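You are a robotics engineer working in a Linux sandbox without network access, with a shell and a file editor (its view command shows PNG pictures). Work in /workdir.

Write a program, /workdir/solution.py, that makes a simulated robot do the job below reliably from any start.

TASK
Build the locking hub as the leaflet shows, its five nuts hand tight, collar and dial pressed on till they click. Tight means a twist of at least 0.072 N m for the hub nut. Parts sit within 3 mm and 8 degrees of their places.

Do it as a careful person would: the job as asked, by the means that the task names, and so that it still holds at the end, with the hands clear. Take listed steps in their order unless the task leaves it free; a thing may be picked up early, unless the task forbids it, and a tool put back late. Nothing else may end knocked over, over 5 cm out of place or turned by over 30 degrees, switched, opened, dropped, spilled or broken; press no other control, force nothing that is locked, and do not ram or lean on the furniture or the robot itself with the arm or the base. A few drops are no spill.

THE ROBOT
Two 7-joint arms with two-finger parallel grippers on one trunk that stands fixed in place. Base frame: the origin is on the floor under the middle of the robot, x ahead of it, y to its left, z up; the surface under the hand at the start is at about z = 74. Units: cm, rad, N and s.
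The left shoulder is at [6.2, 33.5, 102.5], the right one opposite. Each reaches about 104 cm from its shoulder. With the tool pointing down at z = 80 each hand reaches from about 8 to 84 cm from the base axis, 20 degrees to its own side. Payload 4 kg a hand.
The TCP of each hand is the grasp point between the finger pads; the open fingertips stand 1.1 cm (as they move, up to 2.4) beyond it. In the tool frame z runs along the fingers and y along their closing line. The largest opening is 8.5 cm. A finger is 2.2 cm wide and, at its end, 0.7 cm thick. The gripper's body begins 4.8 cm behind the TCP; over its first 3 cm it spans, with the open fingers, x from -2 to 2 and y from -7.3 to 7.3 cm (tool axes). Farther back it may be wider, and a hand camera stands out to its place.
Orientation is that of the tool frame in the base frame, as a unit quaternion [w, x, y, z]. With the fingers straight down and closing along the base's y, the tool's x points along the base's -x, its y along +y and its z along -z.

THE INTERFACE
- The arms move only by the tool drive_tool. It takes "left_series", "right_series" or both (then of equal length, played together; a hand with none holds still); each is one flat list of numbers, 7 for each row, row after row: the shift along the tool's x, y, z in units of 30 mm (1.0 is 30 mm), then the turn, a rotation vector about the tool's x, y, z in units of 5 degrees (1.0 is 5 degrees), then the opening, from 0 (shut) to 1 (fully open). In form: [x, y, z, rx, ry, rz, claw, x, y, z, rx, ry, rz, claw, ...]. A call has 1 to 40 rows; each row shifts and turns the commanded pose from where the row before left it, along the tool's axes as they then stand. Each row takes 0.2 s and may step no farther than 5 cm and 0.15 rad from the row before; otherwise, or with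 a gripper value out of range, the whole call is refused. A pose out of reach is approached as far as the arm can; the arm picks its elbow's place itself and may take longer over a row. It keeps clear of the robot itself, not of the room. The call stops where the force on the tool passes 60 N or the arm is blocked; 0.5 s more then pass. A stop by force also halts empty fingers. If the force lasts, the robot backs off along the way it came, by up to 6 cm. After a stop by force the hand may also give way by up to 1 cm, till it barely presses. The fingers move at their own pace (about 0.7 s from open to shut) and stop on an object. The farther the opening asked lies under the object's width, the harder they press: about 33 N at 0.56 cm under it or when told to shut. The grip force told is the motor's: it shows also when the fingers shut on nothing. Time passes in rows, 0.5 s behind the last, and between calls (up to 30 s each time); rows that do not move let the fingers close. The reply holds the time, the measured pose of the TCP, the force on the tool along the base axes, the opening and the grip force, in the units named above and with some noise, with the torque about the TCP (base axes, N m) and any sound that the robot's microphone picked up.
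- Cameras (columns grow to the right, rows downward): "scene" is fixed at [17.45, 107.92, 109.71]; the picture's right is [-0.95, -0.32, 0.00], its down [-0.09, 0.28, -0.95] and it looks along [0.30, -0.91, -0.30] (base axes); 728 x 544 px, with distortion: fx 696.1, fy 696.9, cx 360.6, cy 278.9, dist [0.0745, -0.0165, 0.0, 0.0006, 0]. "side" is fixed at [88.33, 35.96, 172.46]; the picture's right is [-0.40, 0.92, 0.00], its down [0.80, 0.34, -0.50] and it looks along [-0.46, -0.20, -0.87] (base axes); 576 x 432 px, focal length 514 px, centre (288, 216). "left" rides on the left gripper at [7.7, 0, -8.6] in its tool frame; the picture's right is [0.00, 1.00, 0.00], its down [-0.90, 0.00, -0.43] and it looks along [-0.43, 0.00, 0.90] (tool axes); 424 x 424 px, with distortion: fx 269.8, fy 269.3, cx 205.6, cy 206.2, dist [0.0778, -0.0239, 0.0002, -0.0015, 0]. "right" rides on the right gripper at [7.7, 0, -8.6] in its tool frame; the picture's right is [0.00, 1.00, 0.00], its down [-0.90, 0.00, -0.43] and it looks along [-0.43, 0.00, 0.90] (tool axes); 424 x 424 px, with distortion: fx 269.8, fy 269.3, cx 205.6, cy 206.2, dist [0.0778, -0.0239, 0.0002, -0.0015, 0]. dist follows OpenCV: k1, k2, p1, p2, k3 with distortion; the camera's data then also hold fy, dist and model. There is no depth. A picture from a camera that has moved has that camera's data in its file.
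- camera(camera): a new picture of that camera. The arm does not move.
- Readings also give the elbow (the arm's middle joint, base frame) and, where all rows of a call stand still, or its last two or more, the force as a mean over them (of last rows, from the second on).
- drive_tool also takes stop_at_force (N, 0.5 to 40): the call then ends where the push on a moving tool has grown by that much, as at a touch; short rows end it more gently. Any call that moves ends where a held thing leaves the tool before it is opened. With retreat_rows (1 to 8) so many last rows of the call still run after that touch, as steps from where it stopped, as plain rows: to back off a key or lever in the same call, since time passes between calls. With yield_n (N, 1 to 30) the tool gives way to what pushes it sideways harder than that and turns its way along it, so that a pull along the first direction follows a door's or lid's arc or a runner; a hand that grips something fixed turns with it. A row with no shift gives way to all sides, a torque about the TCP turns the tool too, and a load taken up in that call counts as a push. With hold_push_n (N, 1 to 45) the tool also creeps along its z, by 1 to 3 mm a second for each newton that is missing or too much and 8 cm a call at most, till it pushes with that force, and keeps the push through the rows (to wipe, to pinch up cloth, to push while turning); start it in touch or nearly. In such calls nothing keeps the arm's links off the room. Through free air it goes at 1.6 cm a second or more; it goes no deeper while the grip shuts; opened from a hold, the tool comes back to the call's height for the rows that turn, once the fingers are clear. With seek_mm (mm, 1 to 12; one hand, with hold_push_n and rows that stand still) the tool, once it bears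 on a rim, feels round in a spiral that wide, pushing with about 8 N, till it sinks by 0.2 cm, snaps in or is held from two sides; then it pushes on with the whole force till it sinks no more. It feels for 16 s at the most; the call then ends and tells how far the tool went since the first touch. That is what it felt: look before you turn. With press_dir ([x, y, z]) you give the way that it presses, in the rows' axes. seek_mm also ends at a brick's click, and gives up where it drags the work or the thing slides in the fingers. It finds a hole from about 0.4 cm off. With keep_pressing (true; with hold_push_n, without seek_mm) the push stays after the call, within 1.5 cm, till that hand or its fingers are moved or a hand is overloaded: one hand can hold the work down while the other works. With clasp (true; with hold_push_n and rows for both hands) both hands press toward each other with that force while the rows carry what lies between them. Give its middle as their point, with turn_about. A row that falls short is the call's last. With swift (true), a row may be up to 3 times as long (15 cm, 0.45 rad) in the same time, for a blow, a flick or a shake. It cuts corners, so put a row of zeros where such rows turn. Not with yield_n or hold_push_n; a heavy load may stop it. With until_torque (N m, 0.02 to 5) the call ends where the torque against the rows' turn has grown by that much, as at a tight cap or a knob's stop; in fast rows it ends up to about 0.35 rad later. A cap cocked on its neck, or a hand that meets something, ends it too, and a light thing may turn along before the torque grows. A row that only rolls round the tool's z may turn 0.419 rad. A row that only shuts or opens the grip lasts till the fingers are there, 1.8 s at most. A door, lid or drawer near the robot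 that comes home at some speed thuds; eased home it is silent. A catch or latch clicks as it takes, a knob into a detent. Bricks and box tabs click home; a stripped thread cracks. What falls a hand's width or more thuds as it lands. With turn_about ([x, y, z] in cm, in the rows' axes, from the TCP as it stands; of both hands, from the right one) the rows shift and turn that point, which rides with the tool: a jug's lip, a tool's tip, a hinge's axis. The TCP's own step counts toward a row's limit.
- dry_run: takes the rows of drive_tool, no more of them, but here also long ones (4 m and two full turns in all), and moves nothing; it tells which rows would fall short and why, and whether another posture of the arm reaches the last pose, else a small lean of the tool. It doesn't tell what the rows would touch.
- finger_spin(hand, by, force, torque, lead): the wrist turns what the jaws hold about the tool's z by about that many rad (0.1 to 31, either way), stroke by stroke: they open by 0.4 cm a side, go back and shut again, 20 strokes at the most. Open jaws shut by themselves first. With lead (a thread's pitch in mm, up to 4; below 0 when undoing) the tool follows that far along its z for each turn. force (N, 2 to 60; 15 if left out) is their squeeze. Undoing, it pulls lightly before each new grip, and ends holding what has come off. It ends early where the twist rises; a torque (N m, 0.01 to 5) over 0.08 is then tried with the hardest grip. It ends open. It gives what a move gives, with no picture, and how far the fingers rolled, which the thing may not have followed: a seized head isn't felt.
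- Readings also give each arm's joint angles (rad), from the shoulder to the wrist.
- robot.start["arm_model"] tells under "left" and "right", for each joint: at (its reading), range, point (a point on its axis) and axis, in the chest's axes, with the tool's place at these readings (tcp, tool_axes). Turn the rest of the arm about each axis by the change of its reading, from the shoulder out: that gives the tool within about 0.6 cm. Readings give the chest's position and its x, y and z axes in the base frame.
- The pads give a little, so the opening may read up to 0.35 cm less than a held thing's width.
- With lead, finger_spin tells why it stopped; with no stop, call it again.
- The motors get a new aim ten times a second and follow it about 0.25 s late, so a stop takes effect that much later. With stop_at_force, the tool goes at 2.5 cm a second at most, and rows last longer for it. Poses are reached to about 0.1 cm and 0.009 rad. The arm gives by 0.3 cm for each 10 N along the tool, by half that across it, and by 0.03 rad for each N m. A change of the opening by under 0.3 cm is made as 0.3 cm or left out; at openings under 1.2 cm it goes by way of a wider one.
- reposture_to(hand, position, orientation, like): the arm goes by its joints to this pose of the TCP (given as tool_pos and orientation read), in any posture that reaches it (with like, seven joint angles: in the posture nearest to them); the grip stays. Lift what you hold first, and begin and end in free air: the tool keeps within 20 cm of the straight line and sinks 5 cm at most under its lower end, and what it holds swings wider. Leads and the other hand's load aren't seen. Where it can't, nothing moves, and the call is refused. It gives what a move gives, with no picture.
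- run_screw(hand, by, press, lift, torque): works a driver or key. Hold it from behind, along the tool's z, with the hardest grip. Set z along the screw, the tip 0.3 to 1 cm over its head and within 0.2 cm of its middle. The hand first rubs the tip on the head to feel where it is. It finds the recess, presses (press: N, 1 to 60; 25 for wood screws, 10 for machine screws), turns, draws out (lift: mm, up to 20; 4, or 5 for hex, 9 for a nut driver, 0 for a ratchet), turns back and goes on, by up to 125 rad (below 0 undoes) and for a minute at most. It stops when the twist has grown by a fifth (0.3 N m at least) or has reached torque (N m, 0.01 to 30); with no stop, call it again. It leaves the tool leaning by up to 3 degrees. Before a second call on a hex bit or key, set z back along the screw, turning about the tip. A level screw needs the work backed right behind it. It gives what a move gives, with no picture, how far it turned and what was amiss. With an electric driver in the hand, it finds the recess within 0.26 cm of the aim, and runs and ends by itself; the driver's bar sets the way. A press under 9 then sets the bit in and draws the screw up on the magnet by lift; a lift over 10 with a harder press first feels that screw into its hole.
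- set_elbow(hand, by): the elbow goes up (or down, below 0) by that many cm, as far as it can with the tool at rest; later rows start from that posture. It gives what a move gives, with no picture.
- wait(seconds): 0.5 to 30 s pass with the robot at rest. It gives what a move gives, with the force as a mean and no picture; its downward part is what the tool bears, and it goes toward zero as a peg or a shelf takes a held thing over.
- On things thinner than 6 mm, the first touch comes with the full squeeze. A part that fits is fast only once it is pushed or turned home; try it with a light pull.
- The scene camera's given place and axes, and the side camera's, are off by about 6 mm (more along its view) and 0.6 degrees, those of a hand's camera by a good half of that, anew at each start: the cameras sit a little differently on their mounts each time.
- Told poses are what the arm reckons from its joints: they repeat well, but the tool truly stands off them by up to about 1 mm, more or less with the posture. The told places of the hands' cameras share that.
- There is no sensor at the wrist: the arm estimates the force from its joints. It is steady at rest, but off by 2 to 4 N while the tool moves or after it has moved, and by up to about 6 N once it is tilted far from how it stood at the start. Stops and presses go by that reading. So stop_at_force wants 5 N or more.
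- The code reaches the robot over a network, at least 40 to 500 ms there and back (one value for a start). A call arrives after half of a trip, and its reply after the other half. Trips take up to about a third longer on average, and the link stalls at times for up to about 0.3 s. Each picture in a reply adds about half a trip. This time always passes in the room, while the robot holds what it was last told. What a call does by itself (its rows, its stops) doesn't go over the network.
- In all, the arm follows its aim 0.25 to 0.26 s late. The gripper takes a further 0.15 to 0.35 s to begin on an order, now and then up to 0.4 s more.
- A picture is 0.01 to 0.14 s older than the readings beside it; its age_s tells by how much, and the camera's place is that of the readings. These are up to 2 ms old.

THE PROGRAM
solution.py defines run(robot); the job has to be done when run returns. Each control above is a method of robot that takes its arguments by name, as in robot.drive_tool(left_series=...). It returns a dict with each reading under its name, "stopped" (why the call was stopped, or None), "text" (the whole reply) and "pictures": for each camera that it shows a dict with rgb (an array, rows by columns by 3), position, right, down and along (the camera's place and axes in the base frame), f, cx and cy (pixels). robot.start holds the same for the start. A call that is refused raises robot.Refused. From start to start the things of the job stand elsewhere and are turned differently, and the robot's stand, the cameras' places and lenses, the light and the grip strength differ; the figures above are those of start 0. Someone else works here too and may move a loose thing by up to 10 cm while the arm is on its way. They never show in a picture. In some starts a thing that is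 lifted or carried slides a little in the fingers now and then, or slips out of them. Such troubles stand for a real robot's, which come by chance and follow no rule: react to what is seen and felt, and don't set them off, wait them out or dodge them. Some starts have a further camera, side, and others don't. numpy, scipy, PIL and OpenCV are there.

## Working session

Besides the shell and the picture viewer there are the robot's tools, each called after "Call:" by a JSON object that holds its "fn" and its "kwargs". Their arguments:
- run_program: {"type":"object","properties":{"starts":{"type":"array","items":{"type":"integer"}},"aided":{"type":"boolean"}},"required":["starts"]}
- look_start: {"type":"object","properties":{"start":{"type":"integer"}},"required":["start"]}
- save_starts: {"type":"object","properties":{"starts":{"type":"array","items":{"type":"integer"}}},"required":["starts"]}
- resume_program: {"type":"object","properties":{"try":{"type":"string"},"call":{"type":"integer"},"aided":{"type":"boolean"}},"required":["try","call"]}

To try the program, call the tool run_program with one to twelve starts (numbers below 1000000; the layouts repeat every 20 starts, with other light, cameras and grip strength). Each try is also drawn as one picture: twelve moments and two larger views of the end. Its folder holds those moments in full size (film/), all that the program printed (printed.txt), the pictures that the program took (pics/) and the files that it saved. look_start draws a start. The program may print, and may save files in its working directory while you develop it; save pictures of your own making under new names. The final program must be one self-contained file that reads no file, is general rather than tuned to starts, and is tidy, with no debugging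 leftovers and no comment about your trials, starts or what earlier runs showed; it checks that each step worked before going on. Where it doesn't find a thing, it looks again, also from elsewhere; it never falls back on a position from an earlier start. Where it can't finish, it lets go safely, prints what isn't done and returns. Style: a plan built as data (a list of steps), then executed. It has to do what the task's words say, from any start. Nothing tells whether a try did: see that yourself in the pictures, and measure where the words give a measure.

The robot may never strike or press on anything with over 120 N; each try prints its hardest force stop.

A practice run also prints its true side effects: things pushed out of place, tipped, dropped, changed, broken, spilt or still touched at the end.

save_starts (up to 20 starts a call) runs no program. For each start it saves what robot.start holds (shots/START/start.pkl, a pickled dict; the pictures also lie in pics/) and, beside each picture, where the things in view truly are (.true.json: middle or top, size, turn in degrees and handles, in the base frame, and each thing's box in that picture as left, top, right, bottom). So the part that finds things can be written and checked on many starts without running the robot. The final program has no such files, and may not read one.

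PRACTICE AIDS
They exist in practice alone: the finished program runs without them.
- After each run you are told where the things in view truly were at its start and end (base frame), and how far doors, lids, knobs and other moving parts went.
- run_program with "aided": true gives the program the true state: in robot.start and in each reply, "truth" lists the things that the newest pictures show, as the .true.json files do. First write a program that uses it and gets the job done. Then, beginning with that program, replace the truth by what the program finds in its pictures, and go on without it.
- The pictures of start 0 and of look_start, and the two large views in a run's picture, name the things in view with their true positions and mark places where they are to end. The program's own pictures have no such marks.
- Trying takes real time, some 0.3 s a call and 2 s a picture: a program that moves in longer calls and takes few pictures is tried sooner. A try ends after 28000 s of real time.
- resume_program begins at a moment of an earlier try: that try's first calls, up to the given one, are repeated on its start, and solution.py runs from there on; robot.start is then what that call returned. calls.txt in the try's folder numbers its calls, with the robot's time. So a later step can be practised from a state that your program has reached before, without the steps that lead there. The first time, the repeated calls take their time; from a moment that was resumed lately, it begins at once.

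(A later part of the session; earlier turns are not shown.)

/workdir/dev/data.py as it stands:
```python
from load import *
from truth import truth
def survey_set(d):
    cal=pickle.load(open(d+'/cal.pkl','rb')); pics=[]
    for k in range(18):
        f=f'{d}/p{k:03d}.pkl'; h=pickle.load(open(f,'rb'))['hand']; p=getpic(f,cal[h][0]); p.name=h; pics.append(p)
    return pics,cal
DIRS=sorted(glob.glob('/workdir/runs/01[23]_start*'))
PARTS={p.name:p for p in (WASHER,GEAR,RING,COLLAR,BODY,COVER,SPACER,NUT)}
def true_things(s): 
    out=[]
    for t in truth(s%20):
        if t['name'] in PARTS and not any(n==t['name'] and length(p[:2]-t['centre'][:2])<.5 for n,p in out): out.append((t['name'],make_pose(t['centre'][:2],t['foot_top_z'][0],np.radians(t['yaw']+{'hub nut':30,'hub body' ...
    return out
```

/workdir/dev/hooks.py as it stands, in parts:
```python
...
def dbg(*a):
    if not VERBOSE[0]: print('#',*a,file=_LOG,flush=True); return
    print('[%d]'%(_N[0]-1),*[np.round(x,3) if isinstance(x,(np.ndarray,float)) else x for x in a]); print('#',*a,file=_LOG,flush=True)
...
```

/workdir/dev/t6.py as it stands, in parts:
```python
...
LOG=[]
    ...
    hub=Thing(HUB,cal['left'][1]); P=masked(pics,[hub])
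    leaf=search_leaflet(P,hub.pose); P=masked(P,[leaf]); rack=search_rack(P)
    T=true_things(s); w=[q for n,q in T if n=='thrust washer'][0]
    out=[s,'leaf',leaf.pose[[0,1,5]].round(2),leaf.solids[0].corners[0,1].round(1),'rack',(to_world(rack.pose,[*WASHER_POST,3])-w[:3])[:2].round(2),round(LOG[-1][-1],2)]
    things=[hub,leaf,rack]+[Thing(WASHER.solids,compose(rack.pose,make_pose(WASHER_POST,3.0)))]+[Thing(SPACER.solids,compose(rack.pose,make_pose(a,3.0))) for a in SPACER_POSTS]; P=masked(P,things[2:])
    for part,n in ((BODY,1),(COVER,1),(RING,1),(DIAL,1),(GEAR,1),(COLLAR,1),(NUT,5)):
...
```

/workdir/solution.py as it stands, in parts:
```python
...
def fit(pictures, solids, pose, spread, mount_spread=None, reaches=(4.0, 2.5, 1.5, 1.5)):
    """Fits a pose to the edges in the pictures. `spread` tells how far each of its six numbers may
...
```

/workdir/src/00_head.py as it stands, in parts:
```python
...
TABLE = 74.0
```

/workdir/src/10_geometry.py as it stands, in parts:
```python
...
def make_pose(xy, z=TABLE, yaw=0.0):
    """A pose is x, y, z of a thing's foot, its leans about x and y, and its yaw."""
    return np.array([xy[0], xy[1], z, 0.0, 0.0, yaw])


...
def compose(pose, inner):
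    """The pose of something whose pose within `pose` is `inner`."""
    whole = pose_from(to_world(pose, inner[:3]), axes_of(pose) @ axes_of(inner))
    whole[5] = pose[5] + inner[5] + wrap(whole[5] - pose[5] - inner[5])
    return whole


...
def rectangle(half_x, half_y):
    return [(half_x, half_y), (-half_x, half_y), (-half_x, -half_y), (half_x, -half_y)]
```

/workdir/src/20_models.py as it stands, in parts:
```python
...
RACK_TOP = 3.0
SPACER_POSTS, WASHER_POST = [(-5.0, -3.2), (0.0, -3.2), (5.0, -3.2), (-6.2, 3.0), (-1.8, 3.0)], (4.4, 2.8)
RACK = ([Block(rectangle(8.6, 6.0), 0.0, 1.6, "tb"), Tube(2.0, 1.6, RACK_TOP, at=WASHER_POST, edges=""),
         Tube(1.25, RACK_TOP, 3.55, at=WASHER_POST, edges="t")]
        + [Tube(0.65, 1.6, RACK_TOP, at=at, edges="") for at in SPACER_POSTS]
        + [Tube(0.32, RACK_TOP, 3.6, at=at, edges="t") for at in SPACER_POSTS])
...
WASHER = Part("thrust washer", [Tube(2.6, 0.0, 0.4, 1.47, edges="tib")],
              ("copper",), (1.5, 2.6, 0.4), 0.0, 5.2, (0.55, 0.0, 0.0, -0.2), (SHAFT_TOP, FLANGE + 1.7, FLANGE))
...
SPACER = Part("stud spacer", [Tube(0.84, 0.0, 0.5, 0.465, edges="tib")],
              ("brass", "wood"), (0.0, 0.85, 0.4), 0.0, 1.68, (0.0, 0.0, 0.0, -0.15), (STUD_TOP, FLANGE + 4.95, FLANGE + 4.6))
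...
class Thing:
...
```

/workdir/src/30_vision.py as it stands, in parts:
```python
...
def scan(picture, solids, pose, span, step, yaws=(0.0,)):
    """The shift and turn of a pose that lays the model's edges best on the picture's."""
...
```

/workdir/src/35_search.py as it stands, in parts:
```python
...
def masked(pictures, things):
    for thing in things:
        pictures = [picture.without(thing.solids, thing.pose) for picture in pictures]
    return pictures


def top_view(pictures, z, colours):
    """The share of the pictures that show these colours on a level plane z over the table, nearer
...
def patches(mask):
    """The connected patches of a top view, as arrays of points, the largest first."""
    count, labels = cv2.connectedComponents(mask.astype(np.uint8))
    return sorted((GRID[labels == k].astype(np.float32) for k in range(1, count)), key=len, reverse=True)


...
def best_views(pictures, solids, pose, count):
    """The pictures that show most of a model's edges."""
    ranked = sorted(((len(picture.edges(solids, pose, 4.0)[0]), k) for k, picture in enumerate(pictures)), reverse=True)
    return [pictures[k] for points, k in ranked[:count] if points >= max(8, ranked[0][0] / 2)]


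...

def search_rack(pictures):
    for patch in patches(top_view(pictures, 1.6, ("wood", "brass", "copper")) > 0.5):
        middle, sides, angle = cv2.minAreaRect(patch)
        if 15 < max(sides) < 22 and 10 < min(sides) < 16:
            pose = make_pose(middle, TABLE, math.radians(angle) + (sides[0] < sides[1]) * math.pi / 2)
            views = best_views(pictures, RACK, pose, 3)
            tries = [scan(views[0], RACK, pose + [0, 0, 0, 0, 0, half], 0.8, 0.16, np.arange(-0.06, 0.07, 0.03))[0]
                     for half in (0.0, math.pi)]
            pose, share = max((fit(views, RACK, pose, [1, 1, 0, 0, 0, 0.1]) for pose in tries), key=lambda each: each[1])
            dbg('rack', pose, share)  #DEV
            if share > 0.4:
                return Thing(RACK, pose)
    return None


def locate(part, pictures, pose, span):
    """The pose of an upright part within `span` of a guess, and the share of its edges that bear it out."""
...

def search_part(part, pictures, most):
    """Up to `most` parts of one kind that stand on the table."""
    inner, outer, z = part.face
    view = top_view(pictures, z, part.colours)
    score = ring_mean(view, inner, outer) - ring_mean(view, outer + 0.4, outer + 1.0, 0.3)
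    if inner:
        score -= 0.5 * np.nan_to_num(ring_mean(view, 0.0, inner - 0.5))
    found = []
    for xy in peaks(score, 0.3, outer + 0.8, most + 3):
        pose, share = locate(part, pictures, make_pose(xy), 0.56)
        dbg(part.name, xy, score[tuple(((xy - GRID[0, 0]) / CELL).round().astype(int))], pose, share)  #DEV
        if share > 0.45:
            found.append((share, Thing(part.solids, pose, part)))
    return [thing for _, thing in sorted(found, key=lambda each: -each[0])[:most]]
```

View /workdir/dev/a.png

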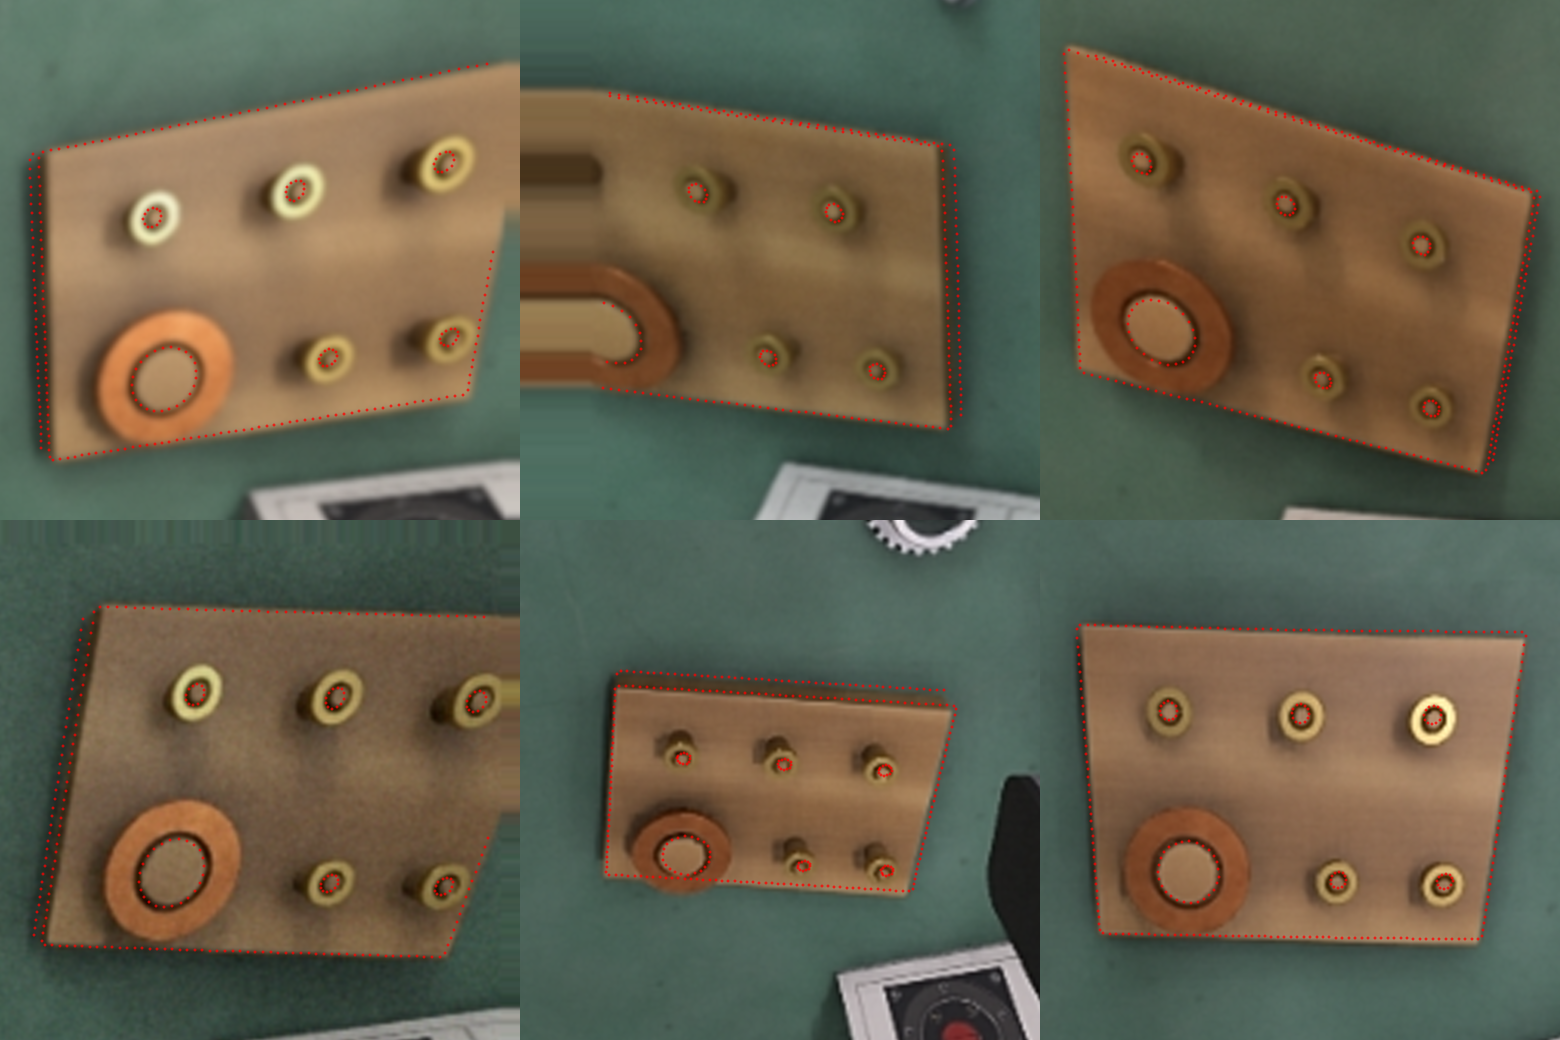

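```bash
cd /workdir; python - <<'E'
p='/workdir/src/35_search.py'; s=open(p).read()
a=s.index('def search_rack'); b=s.index('def search_part')
s=s[:a]+'''def locate(part, pictures, guess, span):
    """The pose of an upright part within `span` of a guess, and the share of its edges that bear it out."""
    fits = [(guess, 0.0)]
    for picture in best_views(pictures, part.solids, guess, 2):
        pose, _ = scan(picture, part.solids, guess, span, 0.08, np.arange(0.0, max(part.period, 0.01), 0.08))
        fits.append(fit([picture], part.solids, pose, [0.5, 0.5, 0.08, 0, 0, 0.2 * bool(part.period)],
                        reaches=(2.5, 1.5, 1.5)))
    return max(fits, key=lambda each: each[1])


def search_rack(pictures):
    """The wooden rack and the parts on its posts."""
    for patch in patches(top_view(pictures, 1.6, ("wood", "brass", "copper")) > 0.5):
        middle, sides, angle = cv2.minAreaRect(patch)
        if 15 < max(sides) < 22 and 10 < min(sides) < 16:
            pose = make_pose(middle, TABLE, math.radians(angle) + (sides[0] < sides[1]) * math.pi / 2)
            picture = best_views(pictures, RACK, pose, 1)[0]
            pose, _ = scan(picture, RACK[:1], pose, 0.8, 0.16, np.arange(-0.06, 0.07, 0.03))
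            pose, _ = fit([picture], RACK[:1], pose, [1, 1, 0, 0, 0, 0.1])
            ways = []
            for rack in (pose, pose + [0, 0, 0, 0, 0, math.pi]):
                seen = [(part, *locate(part, pictures, compose(rack, make_pose(at, RACK_TOP)), 0.32))
                        for part, at in [(WASHER, WASHER_POST)] + [(SPACER, at) for at in SPACER_POSTS]]
                dbg('rack', rack, np.array([share for _, _, share in seen]))  #DEV
                ways.append([Thing(RACK, rack)] + [Thing(part.solids, at, part) for part, at, share in seen if share > 0.5])
            return max(ways, key=len)
    return []


'''+s[b:]
open(p,'w').write(s)
p='/workdir/src/20_models.py'; s=open(p).read()
s=s.replace('rectangle(8.6, 6.0)','rectangle(8.45, 5.95)')
open(p,'w').write(s)
p='/workdir/dev/t6.py'; s=open(p).read()
s=s.replace("rack=search_rack(P)","onrack=search_rack(P); rack=onrack[0]").replace("round(LOG[-1][-1],2)]","LOG[-2][-1].round(2),LOG[-1][-1].round(2)]")
a=s.index("things=[hub,leaf,rack]"); b=s.index("; P=masked(P,things[2:])")
s=s[:a]+"things=[hub,leaf]+onrack"+s[b:]
open(p,'w').write(s)
E
cd dev; python t6.py "range(6)"
```

```text
41 leaf [67.    8.38 -0.1 ] 21.7 rack [-0.01  0.38] [0.11 0.38 0.37 0.43 0.57 0.42] [0.97 0.74 0.48 0.62 0.73 0.79] 2.4
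42 leaf [65.62 11.5  -0.08] 17.3 rack [-0.21 -0.16] [0.15 0.34 0.26 0.27 0.31 0.13] [0.99 0.68 0.69 0.71 0.87 0.67] 2.3
43 leaf [66.88 -4.75  0.08] 21.8 rack [ 0.03 -0.26] [0.13 0.47 0.26 0.44 0.45 0.21] [0.87 0.61 1.   1.   0.98 1.  ] 2.3
44 leaf [77.5  10.88 -0.11] 17.0 rack [ 0.13 -0.32] [0.22 0.37 0.32 0.46 0.42 0.2 ] [0.96 0.81 0.84 0.93 0.74 0.72] 2.3
45 leaf [68.5  12.88 -0.05] 21.6 rack [-0.06  0.29] [0.17 0.39 0.3  0.44 0.56 0.23] [0.97 0.84 0.63 0.59 0.73 0.9 ] 2.3
46 leaf [70.25 -0.5  -0.04] 21.8 rack [-0.11  0.08] [0.21 0.38 0.39 0.52 0.48 0.32] [0.88 0.72 1.   0.95 1.   0.97] BAD drive gear 1 [(array([32. , 36.5]), np.float32(0.49), 0.67), (array([21.25, 29.25]), np.float32(0.34), 0.5), (array([43.75, 34.25]), np.float32(0.32), 0.82)] BAD retaining collar 0 [(array([21.5, 30. ]), np.float32(0.34), 0.24), (array([ 74.75, -61.  ]), np.float32(0.31), 0.19)] 2.2
47 leaf [76.12 -4.38 -0.02] 21.9 rack [0.15 0.19] [0.09 0.28 0.25 0.41 0.47 0.24] [0.95 0.98 0.95 0.84 0.84 0.91] 2.3
48 leaf [71.   15.62  0.06] 21.9 rack [0.08 0.37] [0.16 0.41 0.38 0.56 0.56 0.32] [1.   0.7  0.9  0.78 0.79 0.97] 2.3
49 leaf [64.5   7.62  0.01] 21.9 rack [-0.17  0.11] [0.1  0.43 0.34 0.47 0.66 0.43] [0.97 0.6  0.64 1.   0.85 0.98] 2.7
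50 leaf [64.88 23.62 -0.14] 19.6 rack [-0.02  0.16] [0.19 0.39 0.31 0.45 0.45 0.37] [1.   0.59 0.56 0.7  0.84 0.95] 2.8
51 leaf [60.62 -5.25 -0.3 ] 19.9 rack [0.08 0.17] [0.14 0.4  0.34 0.63 0.61 0.28] [1.   0.84 0.94 0.83 0.77 1.  ] BAD drive gear 1 [(array([32.  , 36.75]), np.float32(0.94), 0.43), (array([ 55.5 , -24.75]), np.float32(0.36), 0.4), (array([28.5 , 44.75]), np.float32(0.35), 0.6)] BAD retaining collar 0 [(array([ 55.25, -25.  ]), np.float32(0.34), 0.42)] 2.7
52 leaf [75.12  3.75 -0.13] 21.7 rack [0.15 0.22] [0.11 0.44 0.37 0.47 0.43 0.3 ] [0.97 0.84 0.98 0.98 0.68 0.82] 2.7
53 leaf [72.75 13.75  0.09] 21.6 rack [-0.22  0.05] [0.2  0.45 0.34 0.32 0.42 0.2 ] [0.98 0.93 0.73 1.   0.84 0.95] BAD hub nut 5 [(array([36.25, 10.75]), np.float32(1.0), 0.81), (array([39., -2.]), np.float32(0.98), 0.94), (array([39.75, -7.25]), np.float32(0.96), 1.0), (array([62., -3.]), np.float32(0.92), 0.97), (array([ 69.75, -28.5 ]), np.float32(0.9), 0.88), (array([82.25, 67.  ]), np.float32(0.6), 0.39), (array([74.5, 67. ]), np.float32(0.59), 0.35), (array([90.75, 67.  ]), np.float32(0.58), 0.4)] 2.4
54 leaf [71.    8.12 -0.07] 21.7 rack [-0.13  0.17] [0.12 0.43 0.36 0.6  0.46 0.29] [1.   0.6  0.77 0.67 0.82 0.85] 2.6
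55 leaf [70.5  13.75 -0.05] 21.5 rack [-0.08  0.07] [0.13 0.44 0.39 0.42 0.59 0.38] [0.97 0.85 1.   0.67 0.82 0.89] 2.5
56 leaf [76.75  6.75  0.01] 20.3 rack [ 0.02 -0.41] [0.15 0.29 0.23 0.25 0.42 0.37] [0.88 0.62 0.52 0.92 0.78 0.69] BAD hub nut 5 [(array([36.75, 27.25]), np.float32(0.99), 0.72), (array([32., 21.]), np.float32(0.98), 0.61), (array([ 40.75, -21.5 ]), np.float32(0.95), 0.77), (array([ 41.25, -33.  ]), np.float32(0.9), 0.88), (array([51. , -3.5]), np.float32(0.85), 0.75), (array([76.75, 28.75]), np.float32(0.63), 0.2), (array([ 30.75, -49.75]), np.float32(0.55), 0.3), (array([ 27.5, -48. ]), np.float32(0.54), 0.3)] 2.7
57 leaf [63.   10.88  0.03] 17.9 rack [ 0.09 -0.15] [0.14 0.33 0.09 0.48 0.39 0.31] [1.   0.62 0.79 0.84 0.81 0.55] 2.7
58 leaf [76.    1.12 -0.1 ] 21.5 rack [ 0.09 -0.07] [0.15 0.43 0.43 0.42 0.5  0.4 ] [0.75 0.86 0.75 0.84 0.68 0.59] 2.5
59 leaf [65.12  2.12  0.05] 19.9 rack [0.16 0.08] [0.18 0.42 0.36 0.59 0.75 0.39] [0.98 0.82 0.88 0.95 0.77 1.  ] 2.4
60 leaf [69.5  15.75 -0.11] 21.9 rack [0.08 0.22] [0.14 0.41 0.19 0.33 0.48 0.41] [0.99 0.66 0.85 0.62 0.81 0.7 ] 2.5
('clutch ring', True) 20 score [0.34 0.98 1.  ] share [0.8  0.89 1.  ] err 0.23
('dial', True) 20 score [0.91 0.95 0.97] share [0.81 0.94 0.99] err 0.0
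('drive gear', False) 32 score [0.31 0.35 0.94] share [0.   0.5  0.82] err 108.35
('drive gear', True) 19 score [0.49 0.8  0.93] share [0.55 0.89 0.97] err 0.23
('hub body', False) 24 score [0.31 0.49 0.6 ] share [0.   0.34 0.44] err 98.32
('hub body', True) 20 score [0.71 0.89 0.99] share [0.76 0.84 0.95] err 0.2
('hub cover', False) 13 score [0.3  0.31 0.46] share [0.   0.1  0.21] err 109.53
('hub cover', True) 20 score [0.95 0.96 0.98] share [0.78 0.88 0.95] err 0.34
('hub nut', False) 61 score [0.39 0.57 0.85] share [0.   0.22 0.75] err 83.94
('hub nut', True) 99 score [0.9  0.98 1.  ] share [0.51 0.85 1.  ] err 0.43
('retaining collar', False) 19 score [0.3  0.34 0.4 ] share [0.07 0.29 0.51] err 111.26
('retaining collar', True) 18 score [0.86 0.98 1.  ] share [0.64 0.78 0.97] err 0.37
```

View /workdir/dev/a.png

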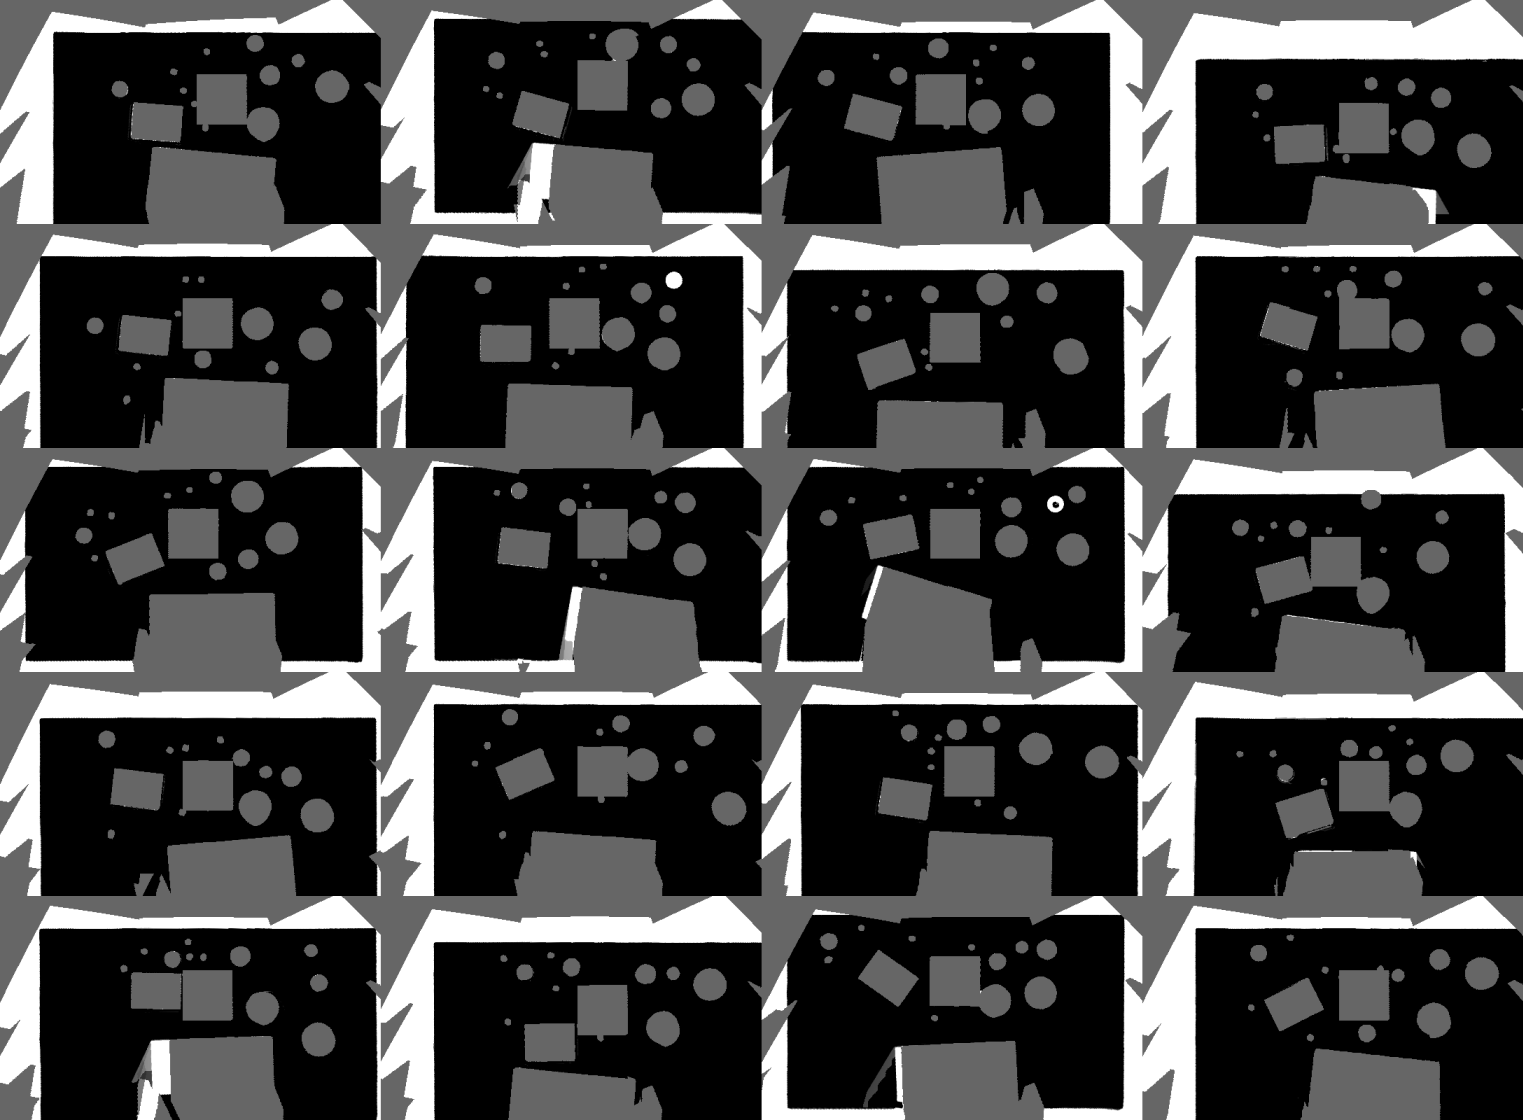

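```bash
cd /workdir && ls -la src dev && cat src/00_head.py src/10_geometry.py src/20_models.py
```

```text
dev:
total 9652
drwxr-xr-x 2 agent agent    4096 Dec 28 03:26 .
drwxr-xr-x 8 agent agent    4096 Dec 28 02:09 ..
-rw-r--r-- 1 agent agent  141073 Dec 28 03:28 a.png
-rw-r--r-- 1 agent agent 3470427 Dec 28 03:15 b.png
-rw-r--r-- 1 agent agent    2043 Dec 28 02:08 ba0.py
-rw-r--r-- 1 agent agent     508 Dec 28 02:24 build.py
-rw-r--r-- 1 agent agent 2720480 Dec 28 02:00 c.png
-rw-r--r-- 1 agent agent 3381779 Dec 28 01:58 d.png
-rw-r--r-- 1 agent agent     738 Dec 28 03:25 data.py
-rw-r--r-- 1 agent agent    4661 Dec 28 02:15 dims.py
-rw-r--r-- 1 agent agent    2466 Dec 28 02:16 dims2.py
-rw-r--r-- 1 agent agent    1250 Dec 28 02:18 dims3.py
-rw-r--r-- 1 agent agent    1249 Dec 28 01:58 e1.py
-rw-r--r-- 1 agent agent     747 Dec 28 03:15 e10.py
-rw-r--r-- 1 agent agent    1057 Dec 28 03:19 e11.py
-rw-r--r-- 1 agent agent     600 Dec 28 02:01 e2.py
-rw-r--r-- 1 agent agent    1688 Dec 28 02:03 e3.py
-rw-r--r-- 1 agent agent     366 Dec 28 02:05 e4.py
-rw-r--r-- 1 agent agent    1314 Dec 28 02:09 e5.py
-rw-r--r-- 1 agent agent    5845 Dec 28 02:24 e6.py
-rw-r--r-- 1 agent agent    1205 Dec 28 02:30 e7.py
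-rw-r--r-- 1 agent agent    1079 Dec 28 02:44 e8.py
-rw-r--r-- 1 agent agent    1626 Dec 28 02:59 e9.py
-rw-r--r-- 1 agent agent    1309 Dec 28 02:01 geo.py
-rw-r--r-- 1 agent agent    1110 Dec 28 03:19 hooks.py
-rw-r--r-- 1 agent agent    1509 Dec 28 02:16 hubfit0.pkl
-rw-r--r-- 1 agent agent    1509 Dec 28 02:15 hubfit1.pkl
-rw-r--r-- 1 agent agent    1771 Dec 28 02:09 lib0.py
-rw-r--r-- 1 agent agent    4903 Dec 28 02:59 lib1.py
-rw-r--r-- 1 agent agent    1594 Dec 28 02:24 load.py
-rw-r--r-- 1 agent agent    1123 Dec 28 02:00 mont.py
-rw-r--r-- 1 agent agent     769 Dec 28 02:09 t1.py
-rw-r--r-- 1 agent agent     877 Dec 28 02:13 t2.py
-rw-r--r-- 1 agent agent     707 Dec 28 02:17 t3.py
-rw-r--r-- 1 agent agent     390 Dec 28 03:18 t4.py
-rw-r--r-- 1 agent agent    1503 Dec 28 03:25 t5.py
-rw-r--r-- 1 agent agent    1664 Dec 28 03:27 t6.py
-rw-r--r-- 1 agent agent     793 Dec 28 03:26 t7.py
-rw-r--r-- 1 agent agent     765 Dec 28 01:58 truth.py
-rw-r--r-- 1 agent agent     222 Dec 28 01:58 up.py

src:
total 52
drwxr-xr-x 2 agent agent 4096 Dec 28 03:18 .
drwxr-xr-x 8 agent agent 4096 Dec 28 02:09 ..
-rw-r--r-- 1 agent agent  167 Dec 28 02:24 00_head.py
-rw-r--r-- 1 agent agent 6440 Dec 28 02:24 10_geometry.py
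-rw-r--r-- 1 agent agent 5836 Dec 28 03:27 20_models.py
-rw-r--r-- 1 agent agent 8995 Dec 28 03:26 30_vision.py
-rw-r--r-- 1 agent agent 6762 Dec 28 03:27 35_search.py
-rw-r--r-- 1 agent agent 3172 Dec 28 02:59 40_hand.py
import copy
import itertools
import math
from dataclasses import dataclass

import cv2
import numpy as np
from scipy.spatial.transform import Rotation

TABLE = 74.0


# ----------------------------------------------------------------------------- geometry

def turn(vector):
    return Rotation.from_rotvec(vector).as_matrix()


def turn_z(angle):
    return turn([0.0, 0.0, angle])


def wrap(angle, period=2 * math.pi):
    return (angle + period / 2) % period - period / 2


def polar(radius, angle):
    return np.stack([radius * np.cos(angle), radius * np.sin(angle)], -1)


def length(vector):
    return float(np.linalg.norm(vector))


def make_pose(xy, z=TABLE, yaw=0.0):
    """A pose is x, y, z of a thing's foot, its leans about x and y, and its yaw."""
    return np.array([xy[0], xy[1], z, 0.0, 0.0, yaw])


def axes_of(pose):
    return turn([pose[3], pose[4], 0.0]) @ turn_z(pose[5])


def to_world(pose, points):
    return np.asarray(points) @ axes_of(pose).T + pose[:3]


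def to_local(pose, points):
    return (np.asarray(points) - pose[:3]) @ axes_of(pose)


def pose_from(position, axes):
    lean = np.cross([0.0, 0.0, 1.0], axes[:, 2])
    lean *= math.atan2(length(lean), axes[2, 2]) / max(length(lean), 1e-9)
    flat = turn(lean).T @ axes
    return np.r_[position, lean[:2], math.atan2(flat[1, 0], flat[0, 0])]


def compose(pose, inner):
    """The pose of something whose pose within `pose` is `inner`."""
    whole = pose_from(to_world(pose, inner[:3]), axes_of(pose) @ axes_of(inner))
    whole[5] = pose[5] + inner[5] + wrap(whole[5] - pose[5] - inner[5])
    return whole


def invert(pose):
    inverse = pose_from(to_local(pose, np.zeros(3)), axes_of(pose).T)
    inverse[5] = wrap(inverse[5] + pose[5]) - pose[5]
    return inverse


def raised(pose, height):
    return pose + [0, 0, height, 0, 0, 0]


def with_z(xy, z):
    xy = np.asarray(xy, float)
    return np.concatenate([xy, np.broadcast_to(z, xy.shape[:-1])[..., None]], -1)


class Tube:
    """An upright cylinder, with a bore if one is given. `edges` names the ones that show well:
    t top rim, i top of the bore, b bottom rim, j bottom of the bore, s sides."""

    def __init__(self, radius, z0, z1, bore=0.0, at=(0.0, 0.0), edges="tibs"):
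        self.radius, self.z0, self.z1, self.bore = radius, z0, z1, bore
        self.at, self.edges = np.array(at, float), edges

    def moved(self, xy, z):
        return Tube(self.radius, self.z0 + z, self.z1 + z, self.bore, self.at + xy, self.edges)

    def outline(self, eye, spacing):
        """Points on the edges and the edges' directions there."""
        rims = {"t": (self.radius, self.z1), "b": (self.radius, self.z0),
                "i": (self.bore, self.z1), "j": (self.bore, self.z0)}
        for key, (radius, z) in rims.items():
            if key in self.edges and radius > 0:
                angle = np.linspace(0, 2 * math.pi, max(12, int(2 * math.pi * radius / spacing)), False)
                yield with_z(self.at + polar(radius, angle), z), with_z(polar(1.0, angle + math.pi / 2), 0.0)
        away = eye[:2] - self.at
        if "s" in self.edges and length(away) > 1.5 * self.radius:
            z = np.arange(self.z0 + spacing, self.z1 - spacing / 2, 2 * spacing)
            for side in (-1, 1):
                angle = math.atan2(away[1], away[0]) + side * math.acos(self.radius / length(away))
                foot = np.tile(self.at + polar(self.radius, angle), (len(z), 1))
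                yield with_z(foot, z), np.tile([0.0, 0.0, 1.0], (len(z), 1))

    def hides(self, points, eye, skin=0.012):
        ray = eye - points
        rise = np.maximum(ray[:, 2], 1e-6)
        enter = np.clip((self.z0 + skin - points[:, 2]) / rise, 0, 1)
        leave = np.clip((self.z1 - skin - points[:, 2]) / rise, 0, 1)
        start, flat = points[:, :2] - self.at, ray[:, :2]
        nearest = np.clip(-(start * flat).sum(1) / ((flat * flat).sum(1) + 1e-9), enter, leave)
        near, first, last = (np.hypot(*(start + t[:, None] * flat).T) for t in (nearest, enter, leave))
        return (leave > enter) & (near < self.radius - skin) & (np.maximum(first, last) > self.bore + skin)

    def hull(self):
        rim = self.at + polar(self.radius, np.linspace(0, 2 * math.pi, 24, False))
        return np.r_[with_z(rim, self.z0), with_z(rim, self.z1)]

    def distance(self, points):
        """How far points lie outside it; the bore counts as filled."""
        out = np.hypot(*(points[:, :2] - self.at).T) - self.radius
        return np.maximum(out, points[:, 2] - self.z1)


class Block:
    """An upright prism over a convex polygon whose corners run anticlockwise."""

    def __init__(self, corners, z0, z1, edges="tbs"):
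        self.corners, self.z0, self.z1, self.edges = np.array(corners, float), z0, z1, edges
        self.sides = np.roll(self.corners, -1, 0) - self.corners
        self.normals = self.sides[:, ::-1] * [1, -1] / np.hypot(*self.sides.T)[:, None]
        self.offsets = (self.normals * self.corners).sum(1)

    def moved(self, xy, z):
        return Block(self.corners + xy, self.z0 + z, self.z1 + z, self.edges)

    def outline(self, eye, spacing):
        for corner, side in zip(self.corners, self.sides):
            count = max(2, int(length(side) / spacing))
            along = corner + side * ((np.arange(count) + 0.5) / count)[:, None]
            for key, z in (("t", self.z1), ("b", self.z0)):
                if key in self.edges:
                    yield with_z(along, z), with_z(np.tile(side / length(side), (count, 1)), 0.0)
            if "s" in self.edges:
                z = np.arange(self.z0 + spacing, self.z1 - spacing / 2, 2 * spacing)
                yield with_z(np.tile(corner, (len(z), 1)), z), np.tile([0.0, 0.0, 1.0], (len(z), 1))

    def hides(self, points, eye, skin=0.012):
        normals = np.r_[with_z(self.normals, 0.0), [[0, 0, 1], [0, 0, -1]]]
        room = np.r_[self.offsets, self.z1, -self.z0] - skin - points @ normals.T
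        rate = (eye - points) @ normals.T
        cross = room / np.where(np.abs(rate) < 1e-9, 1e-9, rate)
        enter = np.where(rate < 0, cross, 0).max(1)
        leave = np.where(rate >= 0, cross, 1).min(1)
        return leave > np.maximum(enter, 0)

    def hull(self):
        return np.r_[with_z(self.corners, self.z0), with_z(self.corners, self.z1)]

    def distance(self, points):
        out = (points[:, :2] @ self.normals.T - self.offsets).max(1)
        return np.maximum(out, points[:, 2] - self.z1)


def rectangle(half_x, half_y):
    return [(half_x, half_y), (-half_x, half_y), (-half_x, -half_y), (half_x, -half_y)]


# ----------------------------------------------------------------------------- the hand's shape

FULL_GAP = 8.5
TOOL_IN_HAND = np.diag([-1.0, 1.0, -1.0])
CAMERA_PLACE = np.array([7.7, 0.0, -8.6])
CAMERA_AXES = turn([0.0, -0.4455, 0.0]) @ turn_z(math.pi / 2)


def fingertip(gap):
    """How far the fingertips stand beyond the TCP at this opening."""
    return math.sqrt(5.715 ** 2 - (gap / 2 - 0.49) ** 2) - 3.26


def hand_boxes(gap):
    """The fingers, their links and the gripper's body, as x, y and z ranges in tool axes."""
    tip, inner = fingertip(gap), gap / 2
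    boxes = [((-3.0, 3.0), (-3.8, 3.8), (-7.8, -6.0))]
    for x, y0, y1, z0, z1 in ((1.1, inner, inner + 0.75, tip - 3.8, tip),
                              (0.8, inner + 0.7, inner + 1.5, tip - 3.8, tip - 0.9),
                              (1.4, inner + 0.4, inner + 3.0, tip - 6.0, tip - 3.6),
                              (2.0, max(inner - 1.0, 0.0), inner + 3.2, -7.8, tip - 4.2)):
        boxes += [((-x, x), (y0, y1), (z0, z1)), ((-x, x), (-y1, -y0), (z0, z1))]
    return boxes


def hand_underside(gap):
    """Points on the downward faces of the fingers, the wrist and the camera, in the hand's frame."""
    boxes = hand_boxes(gap) + [((-4.6, 4.6), (-4.6, 4.6), (-30.0, -12.0)), ((3.0, 11.0), (-2.6, 2.6), (-13.0, -6.8))]
    faces = [with_z(np.stack(np.meshgrid(*(np.linspace(a, b, int((b - a) / 0.5) + 2) for a, b in (xs, ys))), -1), zs[1])
             for xs, ys, zs in boxes]
    return np.concatenate([face.reshape(-1, 3) for face in faces]) @ TOOL_IN_HAND


# ----------------------------------------------------------------------------- the things (cm)

FIFTH = 2 * math.pi / 5
STUDS = polar(4.42, FIFTH * np.arange(5))
FLANGE, SHAFT_TOP, STUD_TOP = 5.2, 9.1, 11.08

HUB = ([Block(rectangle(8.53, 8.53), 0.0, 0.8, "t"), Tube(7.84, 0.8, 2.24, edges="t"),
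        Tube(5.42, 2.24, FLANGE, edges="t"), Tube(1.4, FLANGE, SHAFT_TOP - 0.15, edges="s"),
        Tube(1.24, SHAFT_TOP - 0.15, SHAFT_TOP, edges="t")]
       + [Tube(0.37, FLANGE, STUD_TOP - 0.15, at=at, edges="bs") for at in STUDS]
       + [Tube(0.27, STUD_TOP - 0.15, STUD_TOP, at=at, edges="t") for at in STUDS]
       + [Tube(0.46, 2.24, 4.4, at=-at * 7.02 / 4.42, edges="t") for at in STUDS]
       + [Tube(0.79, 0.8, 0.93, at=at, edges="t") for at in rectangle(7.23, 7.23)])


RACK_TOP = 3.0
SPACER_POSTS, WASHER_POST = [(-5.0, -3.2), (0.0, -3.2), (5.0, -3.2), (-6.2, 3.0), (-1.8, 3.0)], (4.4, 2.8)
RACK = ([Block(rectangle(8.45, 5.95), 0.0, 1.6, "tb"), Tube(2.0, 1.6, RACK_TOP, at=WASHER_POST, edges=""),
         Tube(1.25, RACK_TOP, 3.55, at=WASHER_POST, edges="t")]
        + [Tube(0.65, 1.6, RACK_TOP, at=at, edges="") for at in SPACER_POSTS]
        + [Tube(0.32, RACK_TOP, 3.6, at=at, edges="t") for at in SPACER_POSTS])


def leaflet_stand(half_width):
    """Steps that enclose the board, which leans back from its bottom edge on the y axis."""
    return [Block(np.array([(22.0, 1), (x, 1), (x, -1), (22.0, -1)]) * [1, half_width], 0.0, 1.9 * (x + 1.5), "")
            for x in np.arange(0.0, 16.0, 1.5)]


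def stud_holes(z):
    return [Tube(0.44, z, z, at=at, edges="t") for at in STUDS]


@dataclass(frozen=True, eq=False)
class Part:
    name: str
    solids: list
    colours: tuple
    face: tuple             # inner radius, outer radius and height of the ring that it shows from above
    period: float           # the turn after which it looks the same; 0 if it is round
    width: float            # between the pads
    grip: tuple             # x and y of its axis and its yaw in the hand's frame; fingertips' height over its foot
    heights: tuple          # of its foot over the table: where it meets its mate, is let go, and is seated

    @property
    def height(self):
        return max(solid.z1 for solid in self.solids)


WASHER = Part("thrust washer", [Tube(2.6, 0.0, 0.4, 1.47, edges="tib")],
              ("copper",), (1.5, 2.6, 0.4), 0.0, 5.2, (0.55, 0.0, 0.0, -0.2), (SHAFT_TOP, FLANGE + 1.7, FLANGE))
GEAR = Part("drive gear", [Tube(2.65, 0.0, 1.0, edges=""), Tube(1.945, 1.0, 2.4, 1.47, edges="tib")],
            ("grey",), (1.5, 2.7, 1.2), 0.0, 3.9, (0.55, 0.0, 0.0, 1.2), (SHAFT_TOP, FLANGE + 0.55, FLANGE + 0.4))
RING = Part("clutch ring", [Tube(3.2, 0.0, 1.4, 2.06, edges="tibj")],
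            ("brass", "wood"), (2.1, 3.2, 1.4), 0.0, 6.4, (0.55, 0.0, 0.0, 0.3), (FLANGE + 2.8, FLANGE + 1.55, FLANGE + 1.4))
COLLAR = Part("retaining collar", [Tube(1.9, 0.0, 0.8, 1.48, edges="tibj")],
              ("grey",), (1.5, 1.9, 0.6), 0.0, 3.8, (0.0, 0.0, 0.0, 0.2), (SHAFT_TOP, FLANGE + 3.05, FLANGE + 2.8))
BODY = Part("hub body", [Tube(5.4, 0.0, 3.4, 3.4, edges="tib")] + stud_holes(3.4),
            ("grey",), (3.4, 5.4, 3.4), FIFTH, 2.18, (0.0, 4.31, math.pi / 2, 1.6), (STUD_TOP, FLANGE + 1.4, FLANGE))
COVER = Part("hub cover", [Tube(5.38, 0.0, 1.2, 2.22, edges="tibj")] + stud_holes(1.2),
             ("grey",), (2.2, 5.4, 1.2), FIFTH, 3.45, (0.0, 3.655, math.pi / 2, 0.2), (STUD_TOP, FLANGE + 3.85, FLANGE + 3.4))
SPACER = Part("stud spacer", [Tube(0.84, 0.0, 0.5, 0.465, edges="tib")],
              ("brass", "wood"), (0.0, 0.85, 0.4), 0.0, 1.68, (0.0, 0.0, 0.0, -0.15), (STUD_TOP, FLANGE + 4.95, FLANGE + 4.6))
NUT = Part("hub nut", [Tube(0.8, 0.0, 0.2, edges="b"), Tube(0.39, 1.3, 1.3, edges="t"),
                       Block(polar(0.75, np.arange(6) * math.pi / 3), 0.2, 1.3, "ts")],
           ("grey",), (0.0, 0.75, 0.8), math.pi / 3, 1.3, (0.0, 0.0, 0.0, 0.35), (STUD_TOP, STUD_TOP, FLANGE + 5.1))
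DIAL = Part("dial", [Tube(2.57, 0.6, 1.0, edges="t"), Block(rectangle(2.06, 0.45), 1.0, 3.05, "ts")],
            ("red",), (0.0, 2.55, 1.0), math.pi, 0.9, (0.0, 0.0, 0.0, 1.15), (FLANGE + 4.6, FLANGE + 4.1, FLANGE + 4.0))


@dataclass(eq=False)
class Thing:
    solids: list
    pose: np.ndarray
    part: Part = None
```

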